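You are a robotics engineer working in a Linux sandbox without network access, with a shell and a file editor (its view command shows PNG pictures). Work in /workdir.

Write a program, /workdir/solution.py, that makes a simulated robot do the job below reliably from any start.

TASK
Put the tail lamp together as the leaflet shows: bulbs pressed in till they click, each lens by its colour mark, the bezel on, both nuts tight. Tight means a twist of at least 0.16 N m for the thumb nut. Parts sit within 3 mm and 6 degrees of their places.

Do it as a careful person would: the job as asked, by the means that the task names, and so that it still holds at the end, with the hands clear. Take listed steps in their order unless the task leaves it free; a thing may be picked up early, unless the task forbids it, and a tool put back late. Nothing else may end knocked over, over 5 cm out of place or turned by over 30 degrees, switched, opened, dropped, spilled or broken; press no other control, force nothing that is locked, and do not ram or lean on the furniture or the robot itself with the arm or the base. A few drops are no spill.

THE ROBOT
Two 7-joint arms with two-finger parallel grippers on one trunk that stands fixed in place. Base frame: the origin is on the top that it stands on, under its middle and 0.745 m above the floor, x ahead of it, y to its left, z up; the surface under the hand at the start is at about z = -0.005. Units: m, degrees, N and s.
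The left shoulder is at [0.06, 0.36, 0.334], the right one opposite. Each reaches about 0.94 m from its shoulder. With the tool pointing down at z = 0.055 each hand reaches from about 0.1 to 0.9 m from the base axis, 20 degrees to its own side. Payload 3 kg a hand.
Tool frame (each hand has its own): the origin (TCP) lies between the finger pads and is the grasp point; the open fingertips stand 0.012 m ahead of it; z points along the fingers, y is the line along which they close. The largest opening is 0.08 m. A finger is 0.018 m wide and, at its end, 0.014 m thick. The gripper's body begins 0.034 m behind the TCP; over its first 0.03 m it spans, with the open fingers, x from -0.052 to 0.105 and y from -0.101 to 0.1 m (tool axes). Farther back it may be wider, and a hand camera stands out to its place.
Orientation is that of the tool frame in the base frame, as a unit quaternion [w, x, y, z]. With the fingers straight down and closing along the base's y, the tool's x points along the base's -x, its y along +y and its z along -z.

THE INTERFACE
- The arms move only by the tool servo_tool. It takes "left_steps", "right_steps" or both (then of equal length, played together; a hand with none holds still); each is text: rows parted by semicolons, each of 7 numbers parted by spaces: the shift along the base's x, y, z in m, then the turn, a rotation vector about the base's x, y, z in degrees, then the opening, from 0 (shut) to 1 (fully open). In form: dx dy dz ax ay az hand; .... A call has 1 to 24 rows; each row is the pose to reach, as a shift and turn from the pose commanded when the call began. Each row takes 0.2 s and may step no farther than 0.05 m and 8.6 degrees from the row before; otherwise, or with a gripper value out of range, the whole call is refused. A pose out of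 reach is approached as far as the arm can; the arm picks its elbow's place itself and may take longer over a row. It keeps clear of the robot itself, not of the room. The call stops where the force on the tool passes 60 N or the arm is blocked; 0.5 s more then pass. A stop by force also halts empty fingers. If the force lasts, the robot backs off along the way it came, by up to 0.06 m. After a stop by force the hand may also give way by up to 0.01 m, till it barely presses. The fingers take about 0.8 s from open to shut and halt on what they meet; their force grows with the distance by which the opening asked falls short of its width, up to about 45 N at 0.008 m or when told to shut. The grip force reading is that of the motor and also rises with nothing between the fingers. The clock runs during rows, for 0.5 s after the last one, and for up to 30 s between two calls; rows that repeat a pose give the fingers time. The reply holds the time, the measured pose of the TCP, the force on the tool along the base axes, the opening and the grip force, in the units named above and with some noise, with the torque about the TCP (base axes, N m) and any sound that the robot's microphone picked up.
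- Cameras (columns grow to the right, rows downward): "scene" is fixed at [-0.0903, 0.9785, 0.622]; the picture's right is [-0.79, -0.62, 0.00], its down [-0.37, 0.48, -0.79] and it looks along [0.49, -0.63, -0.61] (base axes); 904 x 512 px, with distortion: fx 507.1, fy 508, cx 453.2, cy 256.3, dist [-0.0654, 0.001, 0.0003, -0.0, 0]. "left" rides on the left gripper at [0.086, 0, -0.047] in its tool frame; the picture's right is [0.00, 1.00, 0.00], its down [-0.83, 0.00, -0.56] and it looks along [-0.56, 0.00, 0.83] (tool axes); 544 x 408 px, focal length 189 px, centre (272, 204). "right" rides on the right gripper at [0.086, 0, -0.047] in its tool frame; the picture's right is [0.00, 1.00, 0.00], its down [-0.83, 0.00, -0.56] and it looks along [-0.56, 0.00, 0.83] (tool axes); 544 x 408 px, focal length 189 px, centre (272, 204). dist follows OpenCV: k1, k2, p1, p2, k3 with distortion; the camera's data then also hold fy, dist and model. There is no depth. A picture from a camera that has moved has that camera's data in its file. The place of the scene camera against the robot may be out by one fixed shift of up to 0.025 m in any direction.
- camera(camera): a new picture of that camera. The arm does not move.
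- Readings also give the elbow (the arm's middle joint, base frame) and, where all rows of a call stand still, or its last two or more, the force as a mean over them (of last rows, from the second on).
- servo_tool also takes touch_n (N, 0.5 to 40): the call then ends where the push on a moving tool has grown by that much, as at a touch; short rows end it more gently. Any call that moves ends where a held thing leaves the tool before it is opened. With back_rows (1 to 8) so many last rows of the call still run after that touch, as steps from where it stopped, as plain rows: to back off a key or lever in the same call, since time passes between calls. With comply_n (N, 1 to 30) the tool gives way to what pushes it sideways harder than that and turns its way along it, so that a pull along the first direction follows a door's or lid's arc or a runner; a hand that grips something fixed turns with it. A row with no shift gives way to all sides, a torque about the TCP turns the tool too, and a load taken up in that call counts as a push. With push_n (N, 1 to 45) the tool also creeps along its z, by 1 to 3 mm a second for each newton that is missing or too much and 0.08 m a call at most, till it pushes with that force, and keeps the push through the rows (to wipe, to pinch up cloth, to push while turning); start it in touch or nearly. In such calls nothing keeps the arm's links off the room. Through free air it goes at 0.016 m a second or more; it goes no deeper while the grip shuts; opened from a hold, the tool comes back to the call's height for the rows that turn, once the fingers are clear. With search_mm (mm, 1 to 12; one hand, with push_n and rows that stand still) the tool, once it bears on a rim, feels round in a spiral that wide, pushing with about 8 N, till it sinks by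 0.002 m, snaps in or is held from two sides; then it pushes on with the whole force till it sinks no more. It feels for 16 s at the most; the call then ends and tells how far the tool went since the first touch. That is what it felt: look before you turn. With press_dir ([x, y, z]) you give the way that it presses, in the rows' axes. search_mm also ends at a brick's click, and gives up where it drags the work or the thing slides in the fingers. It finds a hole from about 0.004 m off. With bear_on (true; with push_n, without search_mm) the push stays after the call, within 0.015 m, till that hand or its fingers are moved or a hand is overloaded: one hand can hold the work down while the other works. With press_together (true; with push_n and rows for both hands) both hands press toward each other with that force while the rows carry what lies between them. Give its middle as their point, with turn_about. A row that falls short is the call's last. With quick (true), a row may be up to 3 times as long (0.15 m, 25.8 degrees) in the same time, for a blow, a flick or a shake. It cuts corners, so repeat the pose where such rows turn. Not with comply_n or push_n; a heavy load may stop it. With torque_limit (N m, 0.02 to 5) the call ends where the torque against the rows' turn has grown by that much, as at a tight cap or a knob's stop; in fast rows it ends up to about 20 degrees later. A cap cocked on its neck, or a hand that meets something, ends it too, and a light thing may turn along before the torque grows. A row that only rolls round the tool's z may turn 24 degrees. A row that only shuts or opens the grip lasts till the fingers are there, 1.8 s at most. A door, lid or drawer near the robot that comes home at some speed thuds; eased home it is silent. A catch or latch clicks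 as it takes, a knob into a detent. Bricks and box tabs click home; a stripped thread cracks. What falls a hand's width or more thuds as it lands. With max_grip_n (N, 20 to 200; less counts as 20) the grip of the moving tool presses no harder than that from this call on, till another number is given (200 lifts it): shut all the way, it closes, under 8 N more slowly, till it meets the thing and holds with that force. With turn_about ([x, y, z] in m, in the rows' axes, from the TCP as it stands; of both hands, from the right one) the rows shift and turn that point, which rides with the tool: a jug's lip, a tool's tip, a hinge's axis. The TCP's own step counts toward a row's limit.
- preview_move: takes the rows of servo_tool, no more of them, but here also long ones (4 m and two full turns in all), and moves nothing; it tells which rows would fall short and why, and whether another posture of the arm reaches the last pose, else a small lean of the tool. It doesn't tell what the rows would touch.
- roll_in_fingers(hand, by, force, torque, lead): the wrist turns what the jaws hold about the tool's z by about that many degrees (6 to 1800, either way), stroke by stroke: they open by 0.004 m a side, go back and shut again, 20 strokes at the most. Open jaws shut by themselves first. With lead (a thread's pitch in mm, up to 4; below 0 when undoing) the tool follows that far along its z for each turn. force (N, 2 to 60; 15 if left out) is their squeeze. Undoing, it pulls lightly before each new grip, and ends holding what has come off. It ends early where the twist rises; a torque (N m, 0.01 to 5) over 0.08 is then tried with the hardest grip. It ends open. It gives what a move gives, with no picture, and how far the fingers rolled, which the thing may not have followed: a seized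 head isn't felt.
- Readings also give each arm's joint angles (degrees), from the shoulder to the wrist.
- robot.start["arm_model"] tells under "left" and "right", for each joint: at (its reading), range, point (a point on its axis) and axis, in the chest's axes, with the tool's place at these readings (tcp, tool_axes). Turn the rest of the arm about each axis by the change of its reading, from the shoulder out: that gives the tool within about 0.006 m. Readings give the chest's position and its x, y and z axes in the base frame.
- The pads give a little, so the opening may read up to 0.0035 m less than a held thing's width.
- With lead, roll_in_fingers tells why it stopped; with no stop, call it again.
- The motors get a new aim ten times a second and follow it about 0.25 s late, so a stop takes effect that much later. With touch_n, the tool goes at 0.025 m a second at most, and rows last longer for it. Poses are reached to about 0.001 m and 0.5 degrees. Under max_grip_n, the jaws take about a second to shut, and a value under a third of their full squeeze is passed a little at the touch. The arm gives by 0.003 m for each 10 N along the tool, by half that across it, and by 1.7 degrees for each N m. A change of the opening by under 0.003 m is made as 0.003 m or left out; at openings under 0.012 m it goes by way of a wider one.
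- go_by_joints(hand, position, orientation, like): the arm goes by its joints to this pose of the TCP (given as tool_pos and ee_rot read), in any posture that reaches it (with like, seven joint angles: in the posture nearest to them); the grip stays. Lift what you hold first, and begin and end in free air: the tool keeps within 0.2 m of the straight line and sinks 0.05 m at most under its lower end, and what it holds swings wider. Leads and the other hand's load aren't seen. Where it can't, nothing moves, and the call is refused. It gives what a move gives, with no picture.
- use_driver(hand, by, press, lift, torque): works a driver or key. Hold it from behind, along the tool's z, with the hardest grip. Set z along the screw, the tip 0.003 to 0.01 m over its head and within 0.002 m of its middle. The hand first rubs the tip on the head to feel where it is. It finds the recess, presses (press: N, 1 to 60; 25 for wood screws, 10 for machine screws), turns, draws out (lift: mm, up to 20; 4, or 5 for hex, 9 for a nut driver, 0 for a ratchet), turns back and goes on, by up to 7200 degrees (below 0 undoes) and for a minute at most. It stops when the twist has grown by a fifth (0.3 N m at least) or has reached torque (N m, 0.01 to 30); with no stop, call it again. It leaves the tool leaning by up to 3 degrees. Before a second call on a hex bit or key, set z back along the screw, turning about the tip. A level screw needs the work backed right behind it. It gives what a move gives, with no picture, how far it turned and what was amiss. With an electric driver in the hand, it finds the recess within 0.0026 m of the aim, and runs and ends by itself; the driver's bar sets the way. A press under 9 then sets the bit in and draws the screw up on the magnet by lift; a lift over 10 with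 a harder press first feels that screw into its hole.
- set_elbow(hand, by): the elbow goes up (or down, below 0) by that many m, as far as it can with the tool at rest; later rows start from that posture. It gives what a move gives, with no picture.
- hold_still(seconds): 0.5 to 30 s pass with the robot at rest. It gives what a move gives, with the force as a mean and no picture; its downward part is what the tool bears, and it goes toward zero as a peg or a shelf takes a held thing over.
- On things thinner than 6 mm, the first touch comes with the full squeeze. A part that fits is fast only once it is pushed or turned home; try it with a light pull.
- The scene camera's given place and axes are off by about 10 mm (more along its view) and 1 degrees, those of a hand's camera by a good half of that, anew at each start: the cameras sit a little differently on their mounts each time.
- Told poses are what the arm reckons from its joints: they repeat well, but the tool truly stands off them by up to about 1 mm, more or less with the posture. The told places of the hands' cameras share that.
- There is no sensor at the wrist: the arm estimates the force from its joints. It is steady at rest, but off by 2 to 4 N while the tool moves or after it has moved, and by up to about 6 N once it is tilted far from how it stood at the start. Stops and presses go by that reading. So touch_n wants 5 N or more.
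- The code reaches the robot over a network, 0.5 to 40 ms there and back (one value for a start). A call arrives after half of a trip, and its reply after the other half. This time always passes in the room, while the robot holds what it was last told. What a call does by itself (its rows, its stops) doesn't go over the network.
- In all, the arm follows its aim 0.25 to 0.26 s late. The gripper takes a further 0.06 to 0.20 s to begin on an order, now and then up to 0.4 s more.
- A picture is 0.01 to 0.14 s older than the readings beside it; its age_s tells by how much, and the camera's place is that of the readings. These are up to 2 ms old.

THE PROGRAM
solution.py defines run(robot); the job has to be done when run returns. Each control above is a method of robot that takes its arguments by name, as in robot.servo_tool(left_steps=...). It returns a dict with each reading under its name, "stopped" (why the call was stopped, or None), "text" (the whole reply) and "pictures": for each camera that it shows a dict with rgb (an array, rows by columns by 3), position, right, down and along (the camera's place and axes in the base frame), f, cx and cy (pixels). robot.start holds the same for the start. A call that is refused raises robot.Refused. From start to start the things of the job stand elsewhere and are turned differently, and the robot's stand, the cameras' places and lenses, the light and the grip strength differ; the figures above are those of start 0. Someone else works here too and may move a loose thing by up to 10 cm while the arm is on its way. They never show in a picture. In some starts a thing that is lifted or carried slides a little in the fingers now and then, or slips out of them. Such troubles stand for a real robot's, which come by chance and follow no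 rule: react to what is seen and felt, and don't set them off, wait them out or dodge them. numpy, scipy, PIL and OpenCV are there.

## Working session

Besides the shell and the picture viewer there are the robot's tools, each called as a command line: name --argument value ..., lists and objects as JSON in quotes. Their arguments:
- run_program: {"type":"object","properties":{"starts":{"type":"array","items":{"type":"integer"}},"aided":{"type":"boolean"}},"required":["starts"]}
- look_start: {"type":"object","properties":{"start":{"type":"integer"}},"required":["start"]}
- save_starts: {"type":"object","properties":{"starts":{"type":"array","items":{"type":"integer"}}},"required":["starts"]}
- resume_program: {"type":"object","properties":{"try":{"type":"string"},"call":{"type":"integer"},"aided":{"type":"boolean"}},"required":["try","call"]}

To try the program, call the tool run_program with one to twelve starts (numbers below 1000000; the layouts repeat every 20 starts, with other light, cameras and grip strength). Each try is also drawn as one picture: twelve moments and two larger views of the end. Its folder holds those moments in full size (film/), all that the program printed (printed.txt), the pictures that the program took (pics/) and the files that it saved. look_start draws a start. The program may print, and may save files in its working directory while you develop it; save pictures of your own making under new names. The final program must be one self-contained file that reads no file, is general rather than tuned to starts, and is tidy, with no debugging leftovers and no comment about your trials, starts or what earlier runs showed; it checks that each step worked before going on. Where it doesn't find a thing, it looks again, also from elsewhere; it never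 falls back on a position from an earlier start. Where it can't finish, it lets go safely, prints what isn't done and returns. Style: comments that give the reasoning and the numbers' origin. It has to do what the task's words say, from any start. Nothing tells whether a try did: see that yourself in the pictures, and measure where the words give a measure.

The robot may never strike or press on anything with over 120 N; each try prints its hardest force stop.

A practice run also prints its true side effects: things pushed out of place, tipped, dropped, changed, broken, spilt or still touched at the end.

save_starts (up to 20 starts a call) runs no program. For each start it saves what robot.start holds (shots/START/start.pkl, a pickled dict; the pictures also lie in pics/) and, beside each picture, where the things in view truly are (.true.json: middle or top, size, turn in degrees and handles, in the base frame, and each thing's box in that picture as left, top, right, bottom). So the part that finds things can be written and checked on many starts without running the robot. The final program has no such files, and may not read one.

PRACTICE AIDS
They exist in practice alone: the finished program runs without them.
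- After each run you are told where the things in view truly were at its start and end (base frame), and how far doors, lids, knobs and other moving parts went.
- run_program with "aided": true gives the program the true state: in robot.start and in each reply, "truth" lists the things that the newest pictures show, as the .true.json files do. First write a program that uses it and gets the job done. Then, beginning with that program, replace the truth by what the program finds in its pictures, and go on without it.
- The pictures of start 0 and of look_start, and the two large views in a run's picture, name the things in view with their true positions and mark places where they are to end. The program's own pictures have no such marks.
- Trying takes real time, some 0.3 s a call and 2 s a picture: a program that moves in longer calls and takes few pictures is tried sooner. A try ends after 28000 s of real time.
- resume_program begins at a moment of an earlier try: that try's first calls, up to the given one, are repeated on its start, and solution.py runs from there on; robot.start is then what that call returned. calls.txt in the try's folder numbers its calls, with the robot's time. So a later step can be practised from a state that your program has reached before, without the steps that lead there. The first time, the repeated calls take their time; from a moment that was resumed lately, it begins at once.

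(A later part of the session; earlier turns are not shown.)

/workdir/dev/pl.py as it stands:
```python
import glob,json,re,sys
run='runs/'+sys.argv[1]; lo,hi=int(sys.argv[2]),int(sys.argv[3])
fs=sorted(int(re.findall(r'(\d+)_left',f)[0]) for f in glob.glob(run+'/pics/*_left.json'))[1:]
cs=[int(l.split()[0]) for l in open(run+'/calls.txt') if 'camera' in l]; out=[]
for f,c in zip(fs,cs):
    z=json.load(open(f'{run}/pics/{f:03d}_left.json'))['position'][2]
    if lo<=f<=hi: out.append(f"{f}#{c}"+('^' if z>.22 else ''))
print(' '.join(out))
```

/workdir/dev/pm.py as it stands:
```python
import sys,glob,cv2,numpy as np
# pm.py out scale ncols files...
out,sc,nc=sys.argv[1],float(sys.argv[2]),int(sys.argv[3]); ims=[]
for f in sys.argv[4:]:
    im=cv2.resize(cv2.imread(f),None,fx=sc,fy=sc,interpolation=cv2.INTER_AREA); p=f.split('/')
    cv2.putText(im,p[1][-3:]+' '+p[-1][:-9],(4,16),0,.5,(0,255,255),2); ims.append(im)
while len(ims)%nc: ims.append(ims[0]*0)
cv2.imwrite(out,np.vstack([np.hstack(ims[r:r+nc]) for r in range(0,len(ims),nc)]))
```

View /workdir/dev/m.png

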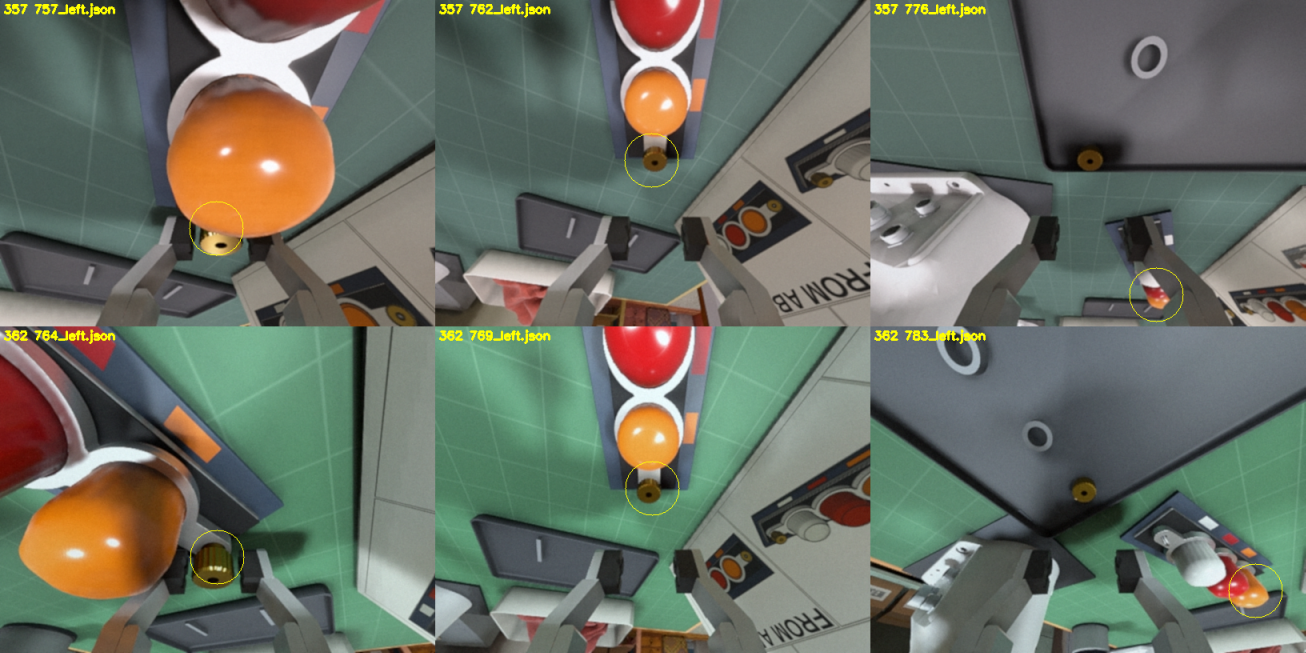

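run_program --starts '[367,368,369,370,371,372,373,374]'

```text
start 367: the program ran to its end; ended at 1395 s after 914 calls; force stops 0; side effects: none; picture: runs/086_start367/film.png
truly, at the start (base frame, m): lamp body middle [0.311, 0.12, 0.015], turned 166.0 degrees; orange lens middle [0.45, 0.356, 0.023], turned -96.0 degrees; red lens middle [0.467, 0.525, 0.023], turned -96.0 degrees; white lens middle [0.468, 0.44, 0.023], turned -96.0 degrees; chrome bezel middle [0.308, -0.194, 0.011], turned -4.0 degrees; pearl bulb middle [0.351, 0.531, 0.011], turned -61.0 degrees; pearl bulb middle [0.405, 0.489, 0.011], turned -71.0 degrees; pearl bulb middle [0.294, 0.408, 0.011], turned -119.0 degrees; thumb nut middle [0.354, 0.353, 0.009], turned -96.0 degrees; thumb nut middle [0.283, -0.267, 0.009], turned -94.0 degrees; black parts tray middle [0.418, 0.445, 0.003], turned -96.0 degrees; tail lamp leaflet middle [0.616, 0.037, 0.128], turned -101.0 degrees
truly, at the end (base frame, m): lamp body middle [0.31, 0.121, 0.015], turned 166.0 degrees; orange lens middle [0.365, 0.107, 0.035], turned -60.0 degrees; red lens middle [0.311, 0.121, 0.035], turned -60.0 degrees; white lens middle [0.256, 0.134, 0.035], turned 100.0 degrees; chrome bezel middle [0.311, 0.121, 0.018], turned 166.0 degrees; thumb nut middle [0.415, 0.094, 0.031], turned 125.0 degrees; thumb nut middle [0.206, 0.147, 0.031], turned 172.0 degrees; red t-shirt middle [0.296, -0.461, 0.024], its own corners (two of the hem, then the upper outer ends) [[0.317, -0.474, 0.001], [0.289, -0.457, 0.052], [0.196, -0.45, 0.001], [0.392, -0.467, 0.001]], the middle of its top edge [0.214, -0.366, 0.003], 23% lying open; shallow basket middle [0.299, -0.448, 0.021], turned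 -6.0 degrees; black parts tray middle [0.418, 0.445, 0.003], turned -96.0 degrees
Setback: the bulb had to be moved into the open.
Setback: the bulb had to be moved into the open.
Setback: the bulb had to be moved into the open.
The tail lamp is assembled.

start 368: the program ran to its end; ended at 1240 s after 794 calls; force stops 0; side effects: none; picture: runs/086_start368/film.png
truly, at the start (base frame, m): lamp body middle [0.29, 0.356, 0.01], turned 153.0 degrees; orange lens middle [0.355, 0.546, 0.018], turned -87.0 degrees; red lens middle [0.345, 0.715, 0.018], turned -87.0 degrees; white lens middle [0.36, 0.631, 0.018], turned -87.0 degrees; chrome bezel middle [0.339, -0.023, 0.006], turned 6.0 degrees; pearl bulb middle [0.212, 0.704, 0.006], turned 136.0 degrees; pearl bulb middle [0.297, 0.661, 0.006], turned 90.0 degrees; pearl bulb middle [0.223, 0.599, 0.006], turned 145.0 degrees; thumb nut middle [0.261, 0.527, 0.004], turned -87.0 degrees; tail lamp leaflet middle [0.579, 0.293, 0.123], turned -87.0 degrees; black parts tray middle [0.31, 0.628, -0.002], turned -87.0 degrees; black parts tray middle [0.343, -0.053, -0.002], turned -84.0 degrees
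truly, at the end (base frame, m): lamp body middle [0.335, 0.351, 0.01], turned 105.0 degrees; orange lens middle [0.349, 0.297, 0.03], turned 66.0 degrees; red lens middle [0.335, 0.35, 0.03], turned -23.0 degrees; white lens middle [0.321, 0.405, 0.03], turned 16.0 degrees; chrome bezel middle [0.335, 0.35, 0.014], turned -75.0 degrees; thumb nut middle [0.308, 0.455, 0.027], turned -132.0 degrees; thumb nut middle [0.362, 0.246, 0.027], turned -74.0 degrees; black parts tray middle [0.31, 0.628, -0.002], turned -87.0 degrees; red t-shirt middle [0.33, -0.285, 0.019], its own corners (two of the hem, then the upper outer ends) [[0.353, -0.295, -0.004], [0.323, -0.282, 0.047], [0.23, -0.29, -0.004], [0.426, -0.277, -0.004]], the middle of its top edge [0.234, -0.204, -0.002], 23% lying open
The tail lamp is assembled.

start 369: the program ran to its end; ended at 2698 s after 1859 calls; force stops 0; side effects: none; picture: runs/086_start369/film.png
truly, at the start (base frame, m): lamp body middle [0.312, 0.223, 0.015], turned 44.0 degrees; orange lens middle [0.314, 0.548, 0.024], turned -82.0 degrees; red lens middle [0.291, 0.716, 0.024], turned -82.0 degrees; white lens middle [0.312, 0.633, 0.024], turned -82.0 degrees; chrome bezel middle [0.323, -0.033, 0.011], turned 11.0 degrees; pearl bulb middle [0.207, 0.688, 0.012], turned 7.0 degrees; pearl bulb middle [0.204, 0.649, 0.021], turned -82.0 degrees; pearl bulb middle [0.245, 0.599, 0.012], turned 115.0 degrees; thumb nut middle [0.242, 0.457, 0.005], turned -6.0 degrees; thumb nut middle [0.318, -0.11, 0.009], turned -79.0 degrees; tail lamp leaflet middle [0.577, 0.242, 0.129], turned -80.0 degrees; black parts tray middle [0.263, 0.626, 0.003], turned -82.0 degrees; black parts tray middle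 [0.329, -0.062, 0.003], turned -79.0 degrees
truly, at the end (base frame, m): lamp body middle [0.305, 0.224, 0.015], turned 47.0 degrees; orange lens middle [0.267, 0.183, 0.036], turned -177.0 degrees; red lens middle [0.305, 0.224, 0.036], turned -87.0 degrees; white lens middle [0.343, 0.264, 0.036], turned -39.0 degrees; chrome bezel middle [0.305, 0.224, 0.019], turned -134.0 degrees; thumb nut middle [0.379, 0.302, 0.032], turned -162.0 degrees; thumb nut middle [0.231, 0.145, 0.032], turned 66.0 degrees; black parts tray middle [0.263, 0.626, 0.003], turned -82.0 degrees; red t-shirt middle [0.366, -0.297, 0.025], its own corners (two of the hem, then the upper outer ends) [[0.388, -0.305, 0.002], [0.358, -0.295, 0.053], [0.266, -0.309, 0.001], [0.46, -0.282, 0.001]], the middle of its top edge [0.263, -0.224, 0.004], 23% lying open
Setback: the bulb had to be moved into the open.
Setback: the bulb had to be moved into the open.
Setback: the thumb nut has slipped out of the fingers.
Setback: the thumb nut is not where it was.
Setback: the left hand was held up on its way.
Setback: the left hand was held up on its way.
Setback: the left hand was held up on its way.
Setback: the left hand was held up on its way.
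Setback: the left hand was held up on its way.
Setback: the fingers missed the thumb nut.
Setback: the left arm was stopped on its way.
Setback: the thumb nut is not where it was.
Setback: the thumb nut is not where it was.
Setback: the thumb nut is not where it was.
Setback: the thumb nut has slipped out of the fingers.
Setback: the thumb nut has slipped out of the fingers.
Setback: the thumb nut sat askew in the fingers.
Setback: the thumb nut has slipped out of the fingers.
Setback: the thumb nut had toppled.
Setback: the thumb nut had toppled.
The tail lamp is assembled.

start 370: the program ran to its end; ended at 1331 s after 839 calls; force stops 0; side effects: none; picture: runs/086_start370/film.png
truly, at the start (base frame, m): lamp body middle [0.404, 0.291, 0.01], turned -73.0 degrees; orange lens middle [0.41, 0.494, 0.019], turned -90.0 degrees; red lens middle [0.409, 0.664, 0.019], turned -90.0 degrees; white lens middle [0.419, 0.579, 0.019], turned -90.0 degrees; chrome bezel middle [0.37, -0.069, 0.006], turned 2.0 degrees; pearl bulb middle [0.243, 0.686, 0.006], turned 168.0 degrees; pearl bulb middle [0.284, 0.604, 0.006], turned -100.0 degrees; pearl bulb middle [0.336, 0.516, 0.006], turned -81.0 degrees; thumb nut middle [0.3, 0.465, 0.004], turned -34.0 degrees; tail lamp leaflet middle [0.612, 0.219, 0.123], turned -92.0 degrees; black parts tray middle [0.369, 0.579, -0.002], turned -90.0 degrees; black parts tray middle [0.371, -0.099, -0.002], turned -88.0 degrees
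truly, at the end (base frame, m): lamp body middle [0.395, 0.29, 0.01], turned -76.0 degrees; orange lens middle [0.382, 0.344, 0.031], turned -126.0 degrees; red lens middle [0.395, 0.29, 0.031], turned -117.0 degrees; white lens middle [0.409, 0.236, 0.031], turned -156.0 degrees; chrome bezel middle [0.396, 0.29, 0.014], turned 104.0 degrees; thumb nut middle [0.422, 0.185, 0.027], turned 141.0 degrees; thumb nut middle [0.368, 0.395, 0.027], turned 100.0 degrees; black parts tray middle [0.369, 0.579, -0.002], turned -90.0 degrees; red t-shirt middle [0.34, -0.334, 0.02], its own corners (two of the hem, then the upper outer ends) [[0.361, -0.345, -0.004], [0.332, -0.331, 0.048], [0.239, -0.334, -0.004], [0.436, -0.331, -0.004]], the middle of its top edge [0.248, -0.248, -0.002], 23% lying open; shallow basket middle [0.341, -0.321, 0.016], turned 0.0 degrees
Setback: the bulb had to be moved into the open.
Setback: the bulb had to be moved into the open.
Setback: the bulb had to be moved into the open.
The tail lamp is assembled.

start 371: the program ran to its end; ended at 1458 s after 967 calls; force stops 0; side effects: none; picture: runs/086_start371/film.png
truly, at the start (base frame, m): lamp body middle [0.283, 0.148, 0.018], turned 22.0 degrees; orange lens middle [0.357, 0.359, 0.027], turned -85.0 degrees; red lens middle [0.343, 0.528, 0.027], turned -85.0 degrees; white lens middle [0.36, 0.444, 0.027], turned -85.0 degrees; chrome bezel middle [0.329, -0.208, 0.014], turned 2.0 degrees; pearl bulb middle [0.285, 0.555, 0.015], turned 28.0 degrees; pearl bulb middle [0.255, 0.503, 0.015], turned 32.0 degrees; pearl bulb middle [0.298, 0.388, 0.015], turned 59.0 degrees; thumb nut middle [0.236, 0.318, 0.012], turned -57.0 degrees; thumb nut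 middle [0.312, -0.284, 0.012], turned -88.0 degrees; tail lamp leaflet middle [0.586, 0.053, 0.132], turned -85.0 degrees; black parts tray middle [0.31, 0.44, 0.006], turned -85.0 degrees; black parts tray middle [0.33, -0.238, 0.006], turned -88.0 degrees
truly, at the end (base frame, m): lamp body middle [0.283, 0.148, 0.018], turned 22.0 degrees; orange lens middle [0.231, 0.127, 0.039], turned -174.0 degrees; red lens middle [0.283, 0.148, 0.039], turned 156.0 degrees; white lens middle [0.335, 0.169, 0.039], turned 165.0 degrees; chrome bezel middle [0.283, 0.148, 0.022], turned -158.0 degrees; thumb nut middle [0.383, 0.188, 0.035], turned -5.0 degrees; thumb nut middle [0.183, 0.108, 0.035], turned 22.0 degrees; red t-shirt middle [0.354, -0.472, 0.028], its own corners (two of the hem, then the upper outer ends) [[0.376, -0.482, 0.005], [0.346, -0.47, 0.056], [0.253, -0.48, 0.004], [0.449, -0.462, 0.004]], the middle of its top edge [0.255, -0.394, 0.007], 23% lying open; shallow basket middle [0.354, -0.459, 0.024], turned 5.0 degrees; black parts tray middle [0.31, 0.442, 0.006], turned -85.0 degrees
Setback: the bulb had to be moved into the open.
Setback: the bulb had to be moved into the open.
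Setback: the orange lens has slipped out of the fingers.
Setback: the thumb nut has slipped out of the fingers.
The tail lamp is assembled.

start 372: the program ran to its end; ended at 1383 s after 905 calls; force stops 0; side effects: none; picture: runs/086_start372/film.png
truly, at the start (base frame, m): lamp body middle [0.29, 0.156, 0.018], turned -138.0 degrees; orange lens middle [0.31, 0.464, 0.026], turned -88.0 degrees; red lens middle [0.304, 0.634, 0.026], turned -88.0 degrees; white lens middle [0.317, 0.549, 0.026], turned -88.0 degrees; chrome bezel middle [0.337, -0.109, 0.014], turned 2.0 degrees; pearl bulb middle [0.142, 0.602, 0.014], turned -132.0 degrees; pearl bulb middle [0.181, 0.559, 0.014], turned 77.0 degrees; pearl bulb middle [0.229, 0.532, 0.014], turned 127.0 degrees; thumb nut middle [0.223, 0.349, 0.008], turned 131.0 degrees; thumb nut middle [0.319, -0.184, 0.012], turned -88.0 degrees; tail lamp leaflet middle [0.568, 0.21, 0.131], turned -84.0 degrees; black parts tray middle [0.267, 0.547, 0.006], turned -88.0 degrees; black parts tray middle [0.338, -0.139, 0.006], turned -88.0 degrees
truly, at the end (base frame, m): lamp body middle [0.288, 0.157, 0.018], turned -138.0 degrees; orange lens middle [0.33, 0.195, 0.038], turned 173.0 degrees; red lens middle [0.288, 0.157, 0.038], turned 2.0 degrees; white lens middle [0.247, 0.12, 0.038], turned 164.0 degrees; chrome bezel middle [0.288, 0.157, 0.022], turned -138.0 degrees; thumb nut middle [0.208, 0.084, 0.035], turned 87.0 degrees; thumb nut middle [0.368, 0.229, 0.035], turned -130.0 degrees; black parts tray middle [0.267, 0.547, 0.006], turned -88.0 degrees; red t-shirt middle [0.344, -0.378, 0.028], its own corners (two of the hem, then the upper outer ends) [[0.367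, -0.386, 0.004], [0.337, -0.375, 0.055], [0.244, -0.387, 0.004], [0.439, -0.365, 0.004]], the middle of its top edge [0.244, -0.301, 0.006], 23% lying open; shallow basket middle [0.344, -0.365, 0.024], turned 6.0 degrees
Setback: the bulb had to be moved into the open.
Setback: the thumb nut had to be moved into the open.
The tail lamp is assembled.

start 373: the program ran to its end; ended at 1354 s after 909 calls; force stops 0; side effects: none; picture: runs/086_start373/film.png
truly, at the start (base frame, m): lamp body middle [0.309, 0.364, 0.012], turned -171.0 degrees; orange lens middle [0.314, 0.56, 0.021], turned -80.0 degrees; red lens middle [0.284, 0.727, 0.021], turned -80.0 degrees; white lens middle [0.309, 0.645, 0.021], turned -80.0 degrees; chrome bezel middle [0.32, 0.001, 0.008], turned 18.0 degrees; pearl bulb middle [0.172, 0.734, 0.008], turned 31.0 degrees; pearl bulb middle [0.159, 0.687, 0.008], turned 98.0 degrees; pearl bulb middle [0.167, 0.612, 0.008], turned 75.0 degrees; thumb nut middle [0.202, 0.503, 0.006], turned 53.0 degrees; thumb nut middle [0.324, -0.076, 0.006], turned -72.0 degrees; tail lamp leaflet middle [0.568, 0.337, 0.126], turned -80.0 degrees; black parts tray middle [0.26, 0.636, 0.0], turned -80.0 degrees; black parts tray middle [0.329, -0.027, 0.0], turned -72.0 degrees
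truly, at the end (base frame, m): lamp body middle [0.31, 0.325, 0.012], turned -125.0 degrees; orange lens middle [0.341, 0.371, 0.033], turned -165.0 degrees; red lens middle [0.309, 0.325, 0.033], turned -77.0 degrees; white lens middle [0.277, 0.279, 0.033], turned -26.0 degrees; chrome bezel middle [0.309, 0.325, 0.016], turned -125.0 degrees; thumb nut middle [0.248, 0.236, 0.029], turned -107.0 degrees; thumb nut middle [0.371, 0.413, 0.029], turned -113.0 degrees; black parts tray middle [0.26, 0.636, 0.0], turned -80.0 degrees; tail lamp leaflet middle [0.568, 0.337, 0.126], turned -80.0 degrees
Setback: the bulb had to be moved into the open.
The tail lamp is assembled.

start 374: the program ran to its end; ended at 1286 s after 847 calls; force stops 0; side effects: none; picture: runs/086_start374/film.png
truly, at the start (base frame, m): lamp body middle [0.362, 0.235, 0.014], turned -78.0 degrees; orange lens middle [0.43, 0.452, 0.023], turned -94.0 degrees; red lens middle [0.441, 0.621, 0.023], turned -94.0 degrees; white lens middle [0.446, 0.536, 0.023], turned -94.0 degrees; chrome bezel middle [0.382, -0.107, 0.01], turned 1.0 degrees; pearl bulb middle [0.312, 0.625, 0.01], turned -135.0 degrees; pearl bulb middle [0.365, 0.558, 0.01], turned -13.0 degrees; pearl bulb middle [0.339, 0.507, 0.02], turned -94.0 degrees; thumb nut middle [0.271, 0.438, 0.008], turned 153.0 degrees; thumb nut middle [0.363, -0.183, 0.008], turned -89.0 degrees; black parts tray middle [0.396, 0.539, 0.002], turned -94.0 degrees; tail lamp leaflet middle [0.623, 0.174, 0.128], turned -94.0 degrees; red t-shirt middle [0.308, -0.37, 0.024], its own corners (two of the hem, then the upper outer ends) [[0.329, -0.383, 0.001], [0.301, -0.367, 0.052], [0.208, -0.363,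 0.0], [0.404, -0.373, 0.0]], the middle of its top edge [0.222, -0.279, 0.003], 23% lying open
truly, at the end (base frame, m): lamp body middle [0.362, 0.235, 0.014], turned -78.0 degrees; orange lens middle [0.351, 0.289, 0.035], turned 47.0 degrees; red lens middle [0.362, 0.234, 0.035], turned -123.0 degrees; white lens middle [0.373, 0.18, 0.035], turned -153.0 degrees; chrome bezel middle [0.362, 0.234, 0.018], turned 102.0 degrees; thumb nut middle [0.384, 0.129, 0.031], turned -81.0 degrees; thumb nut middle [0.34, 0.34, 0.031], turned 98.0 degrees; black parts tray middle [0.396, 0.539, 0.002], turned -94.0 degrees; red t-shirt middle [0.308, -0.37, 0.024], its own corners (two of the hem, then the upper outer ends) [[0.329, -0.383, 0.001], [0.301, -0.367, 0.052], [0.208, -0.363, 0.0], [0.404, -0.373, 0.0]], the middle of its top edge [0.222, -0.279, 0.003], 23% lying open; shallow basket middle [0.311, -0.357, 0.02], turned -4.0 degrees
Setback: the bulb had to be moved into the open.
Setback: the bulb had to be moved into the open.
Setback: the thumb nut is not where it was.
The tail lamp is assembled.
```

```bash
cd /workdir && cmp solution.py dev/final_085.py && echo same; python dev/pl.py 086_start369 500 1900 | tr ' ' '\n' | awk '/\^/{if(!t)printf "| ";t=1;next}{t=0;printf "%s ",$0}' | fold -w 200; python dev/pm.py dev/m.png 0.6 4 $(for s in 367 368 369 370 371 372 373 374; do ls -v runs/086_start$s/pics/*_left.png | tail -1; done)
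```

```text
same
513#466 519#472 537#489 540#492 547#499 558#509 572#523 579#529 596#546 599#549 721#666 726#671 731#676 736#681 741#686 746#691 751#696 756#701 762#706 | 806#749 811#754 | 861#803 866#808 | 998#937 | 
1046#984 | 1136#1073 1142#1079 | 1184#1120 1190#1126 | 1241#1176 1247#1182 | 1293#1227 1299#1233 | 1344#1278 1350#1284 | 1396#1329 1402#1335 | 1456#1388 1478#1410 | 1532#1463 1538#1469 1545#1476 1548#
1479 1557#1488 | 1607#1537 1613#1543 | 1667#1596 1673#1602 | 1722#1651 1728#1657 | 1768#1696 1776#1704 1785#1713 1788#1716 1900#1826 
```

View /workdir/dev/m.png

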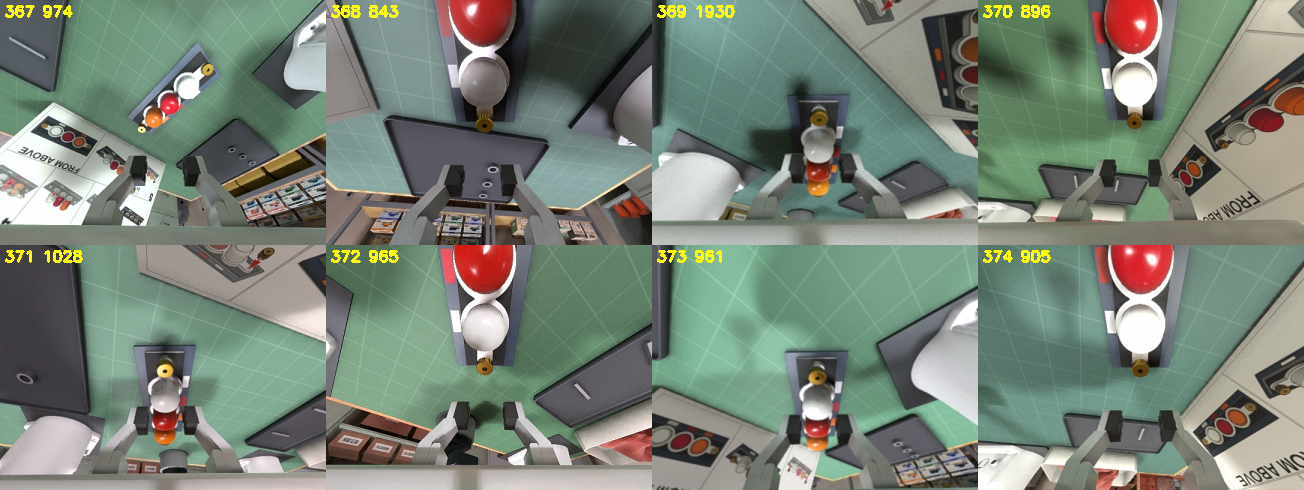

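```bash
cd /workdir && R=runs/086_start369/pics; python dev/pm.py dev/m.png 0.7 4 $(for n in 811 861 866 998 1046 1142 1190 1247 1350 1402 1478 1538 1548 1613 1673 1776; do echo $R/${n}_left.png; done)
```

```text
(no output)
```

View /workdir/dev/m.png

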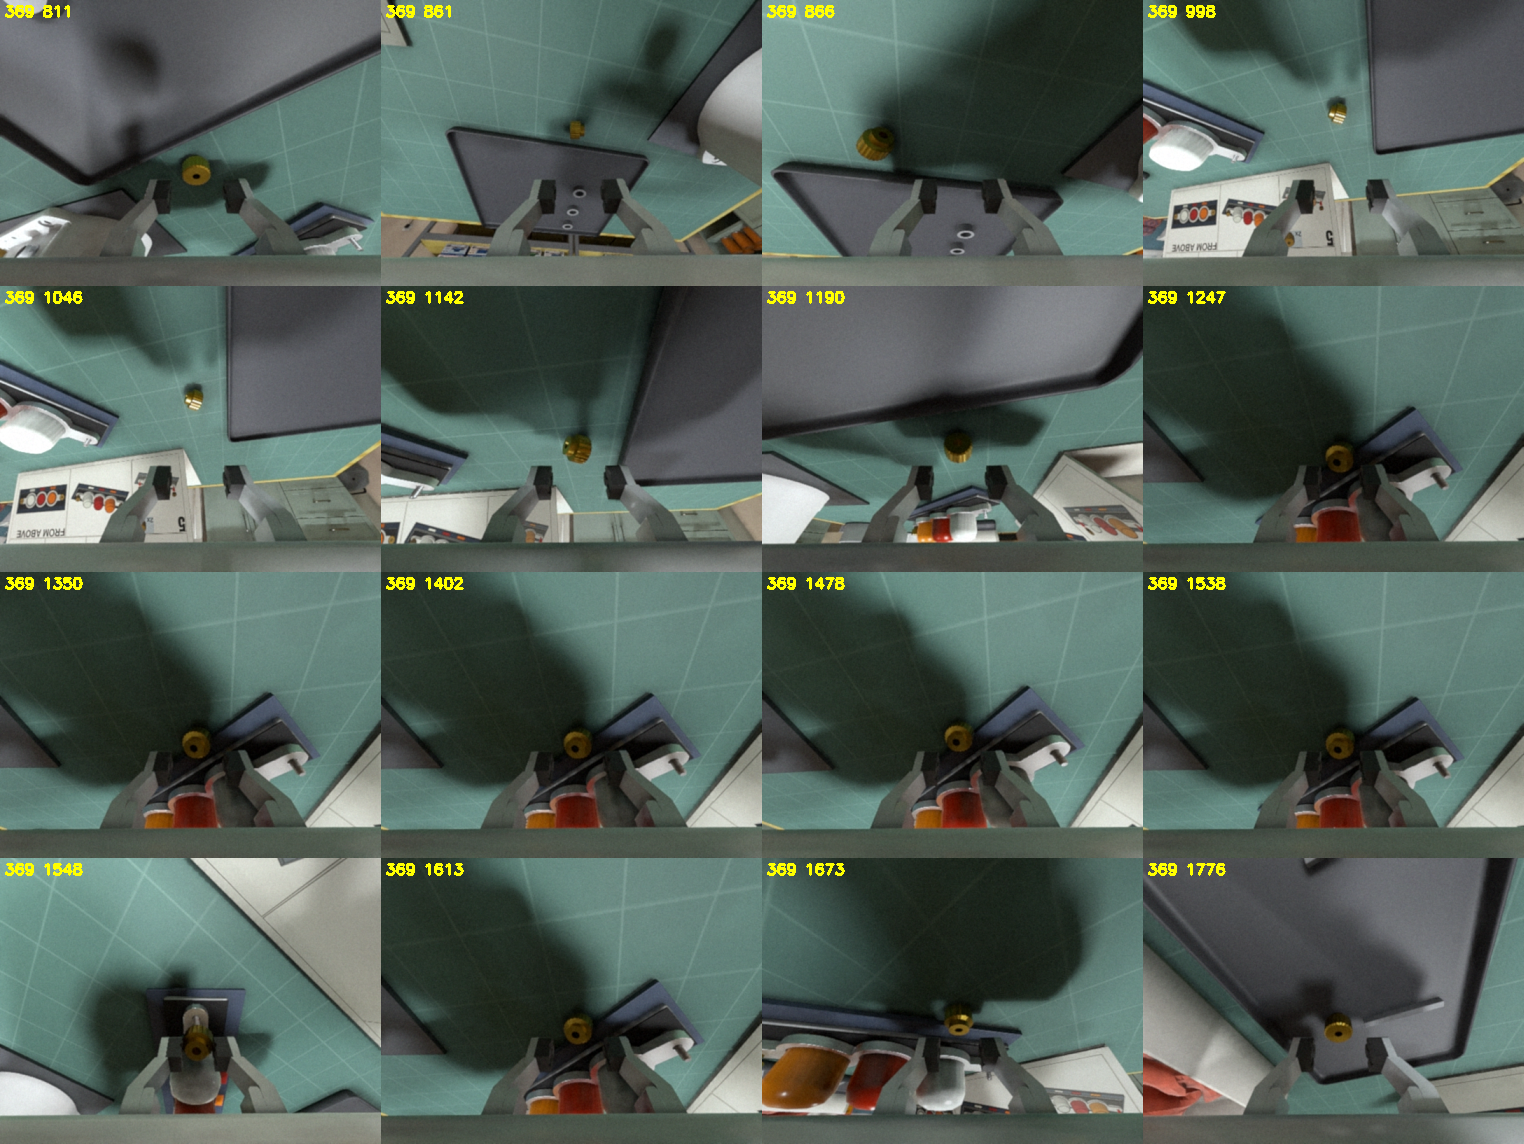

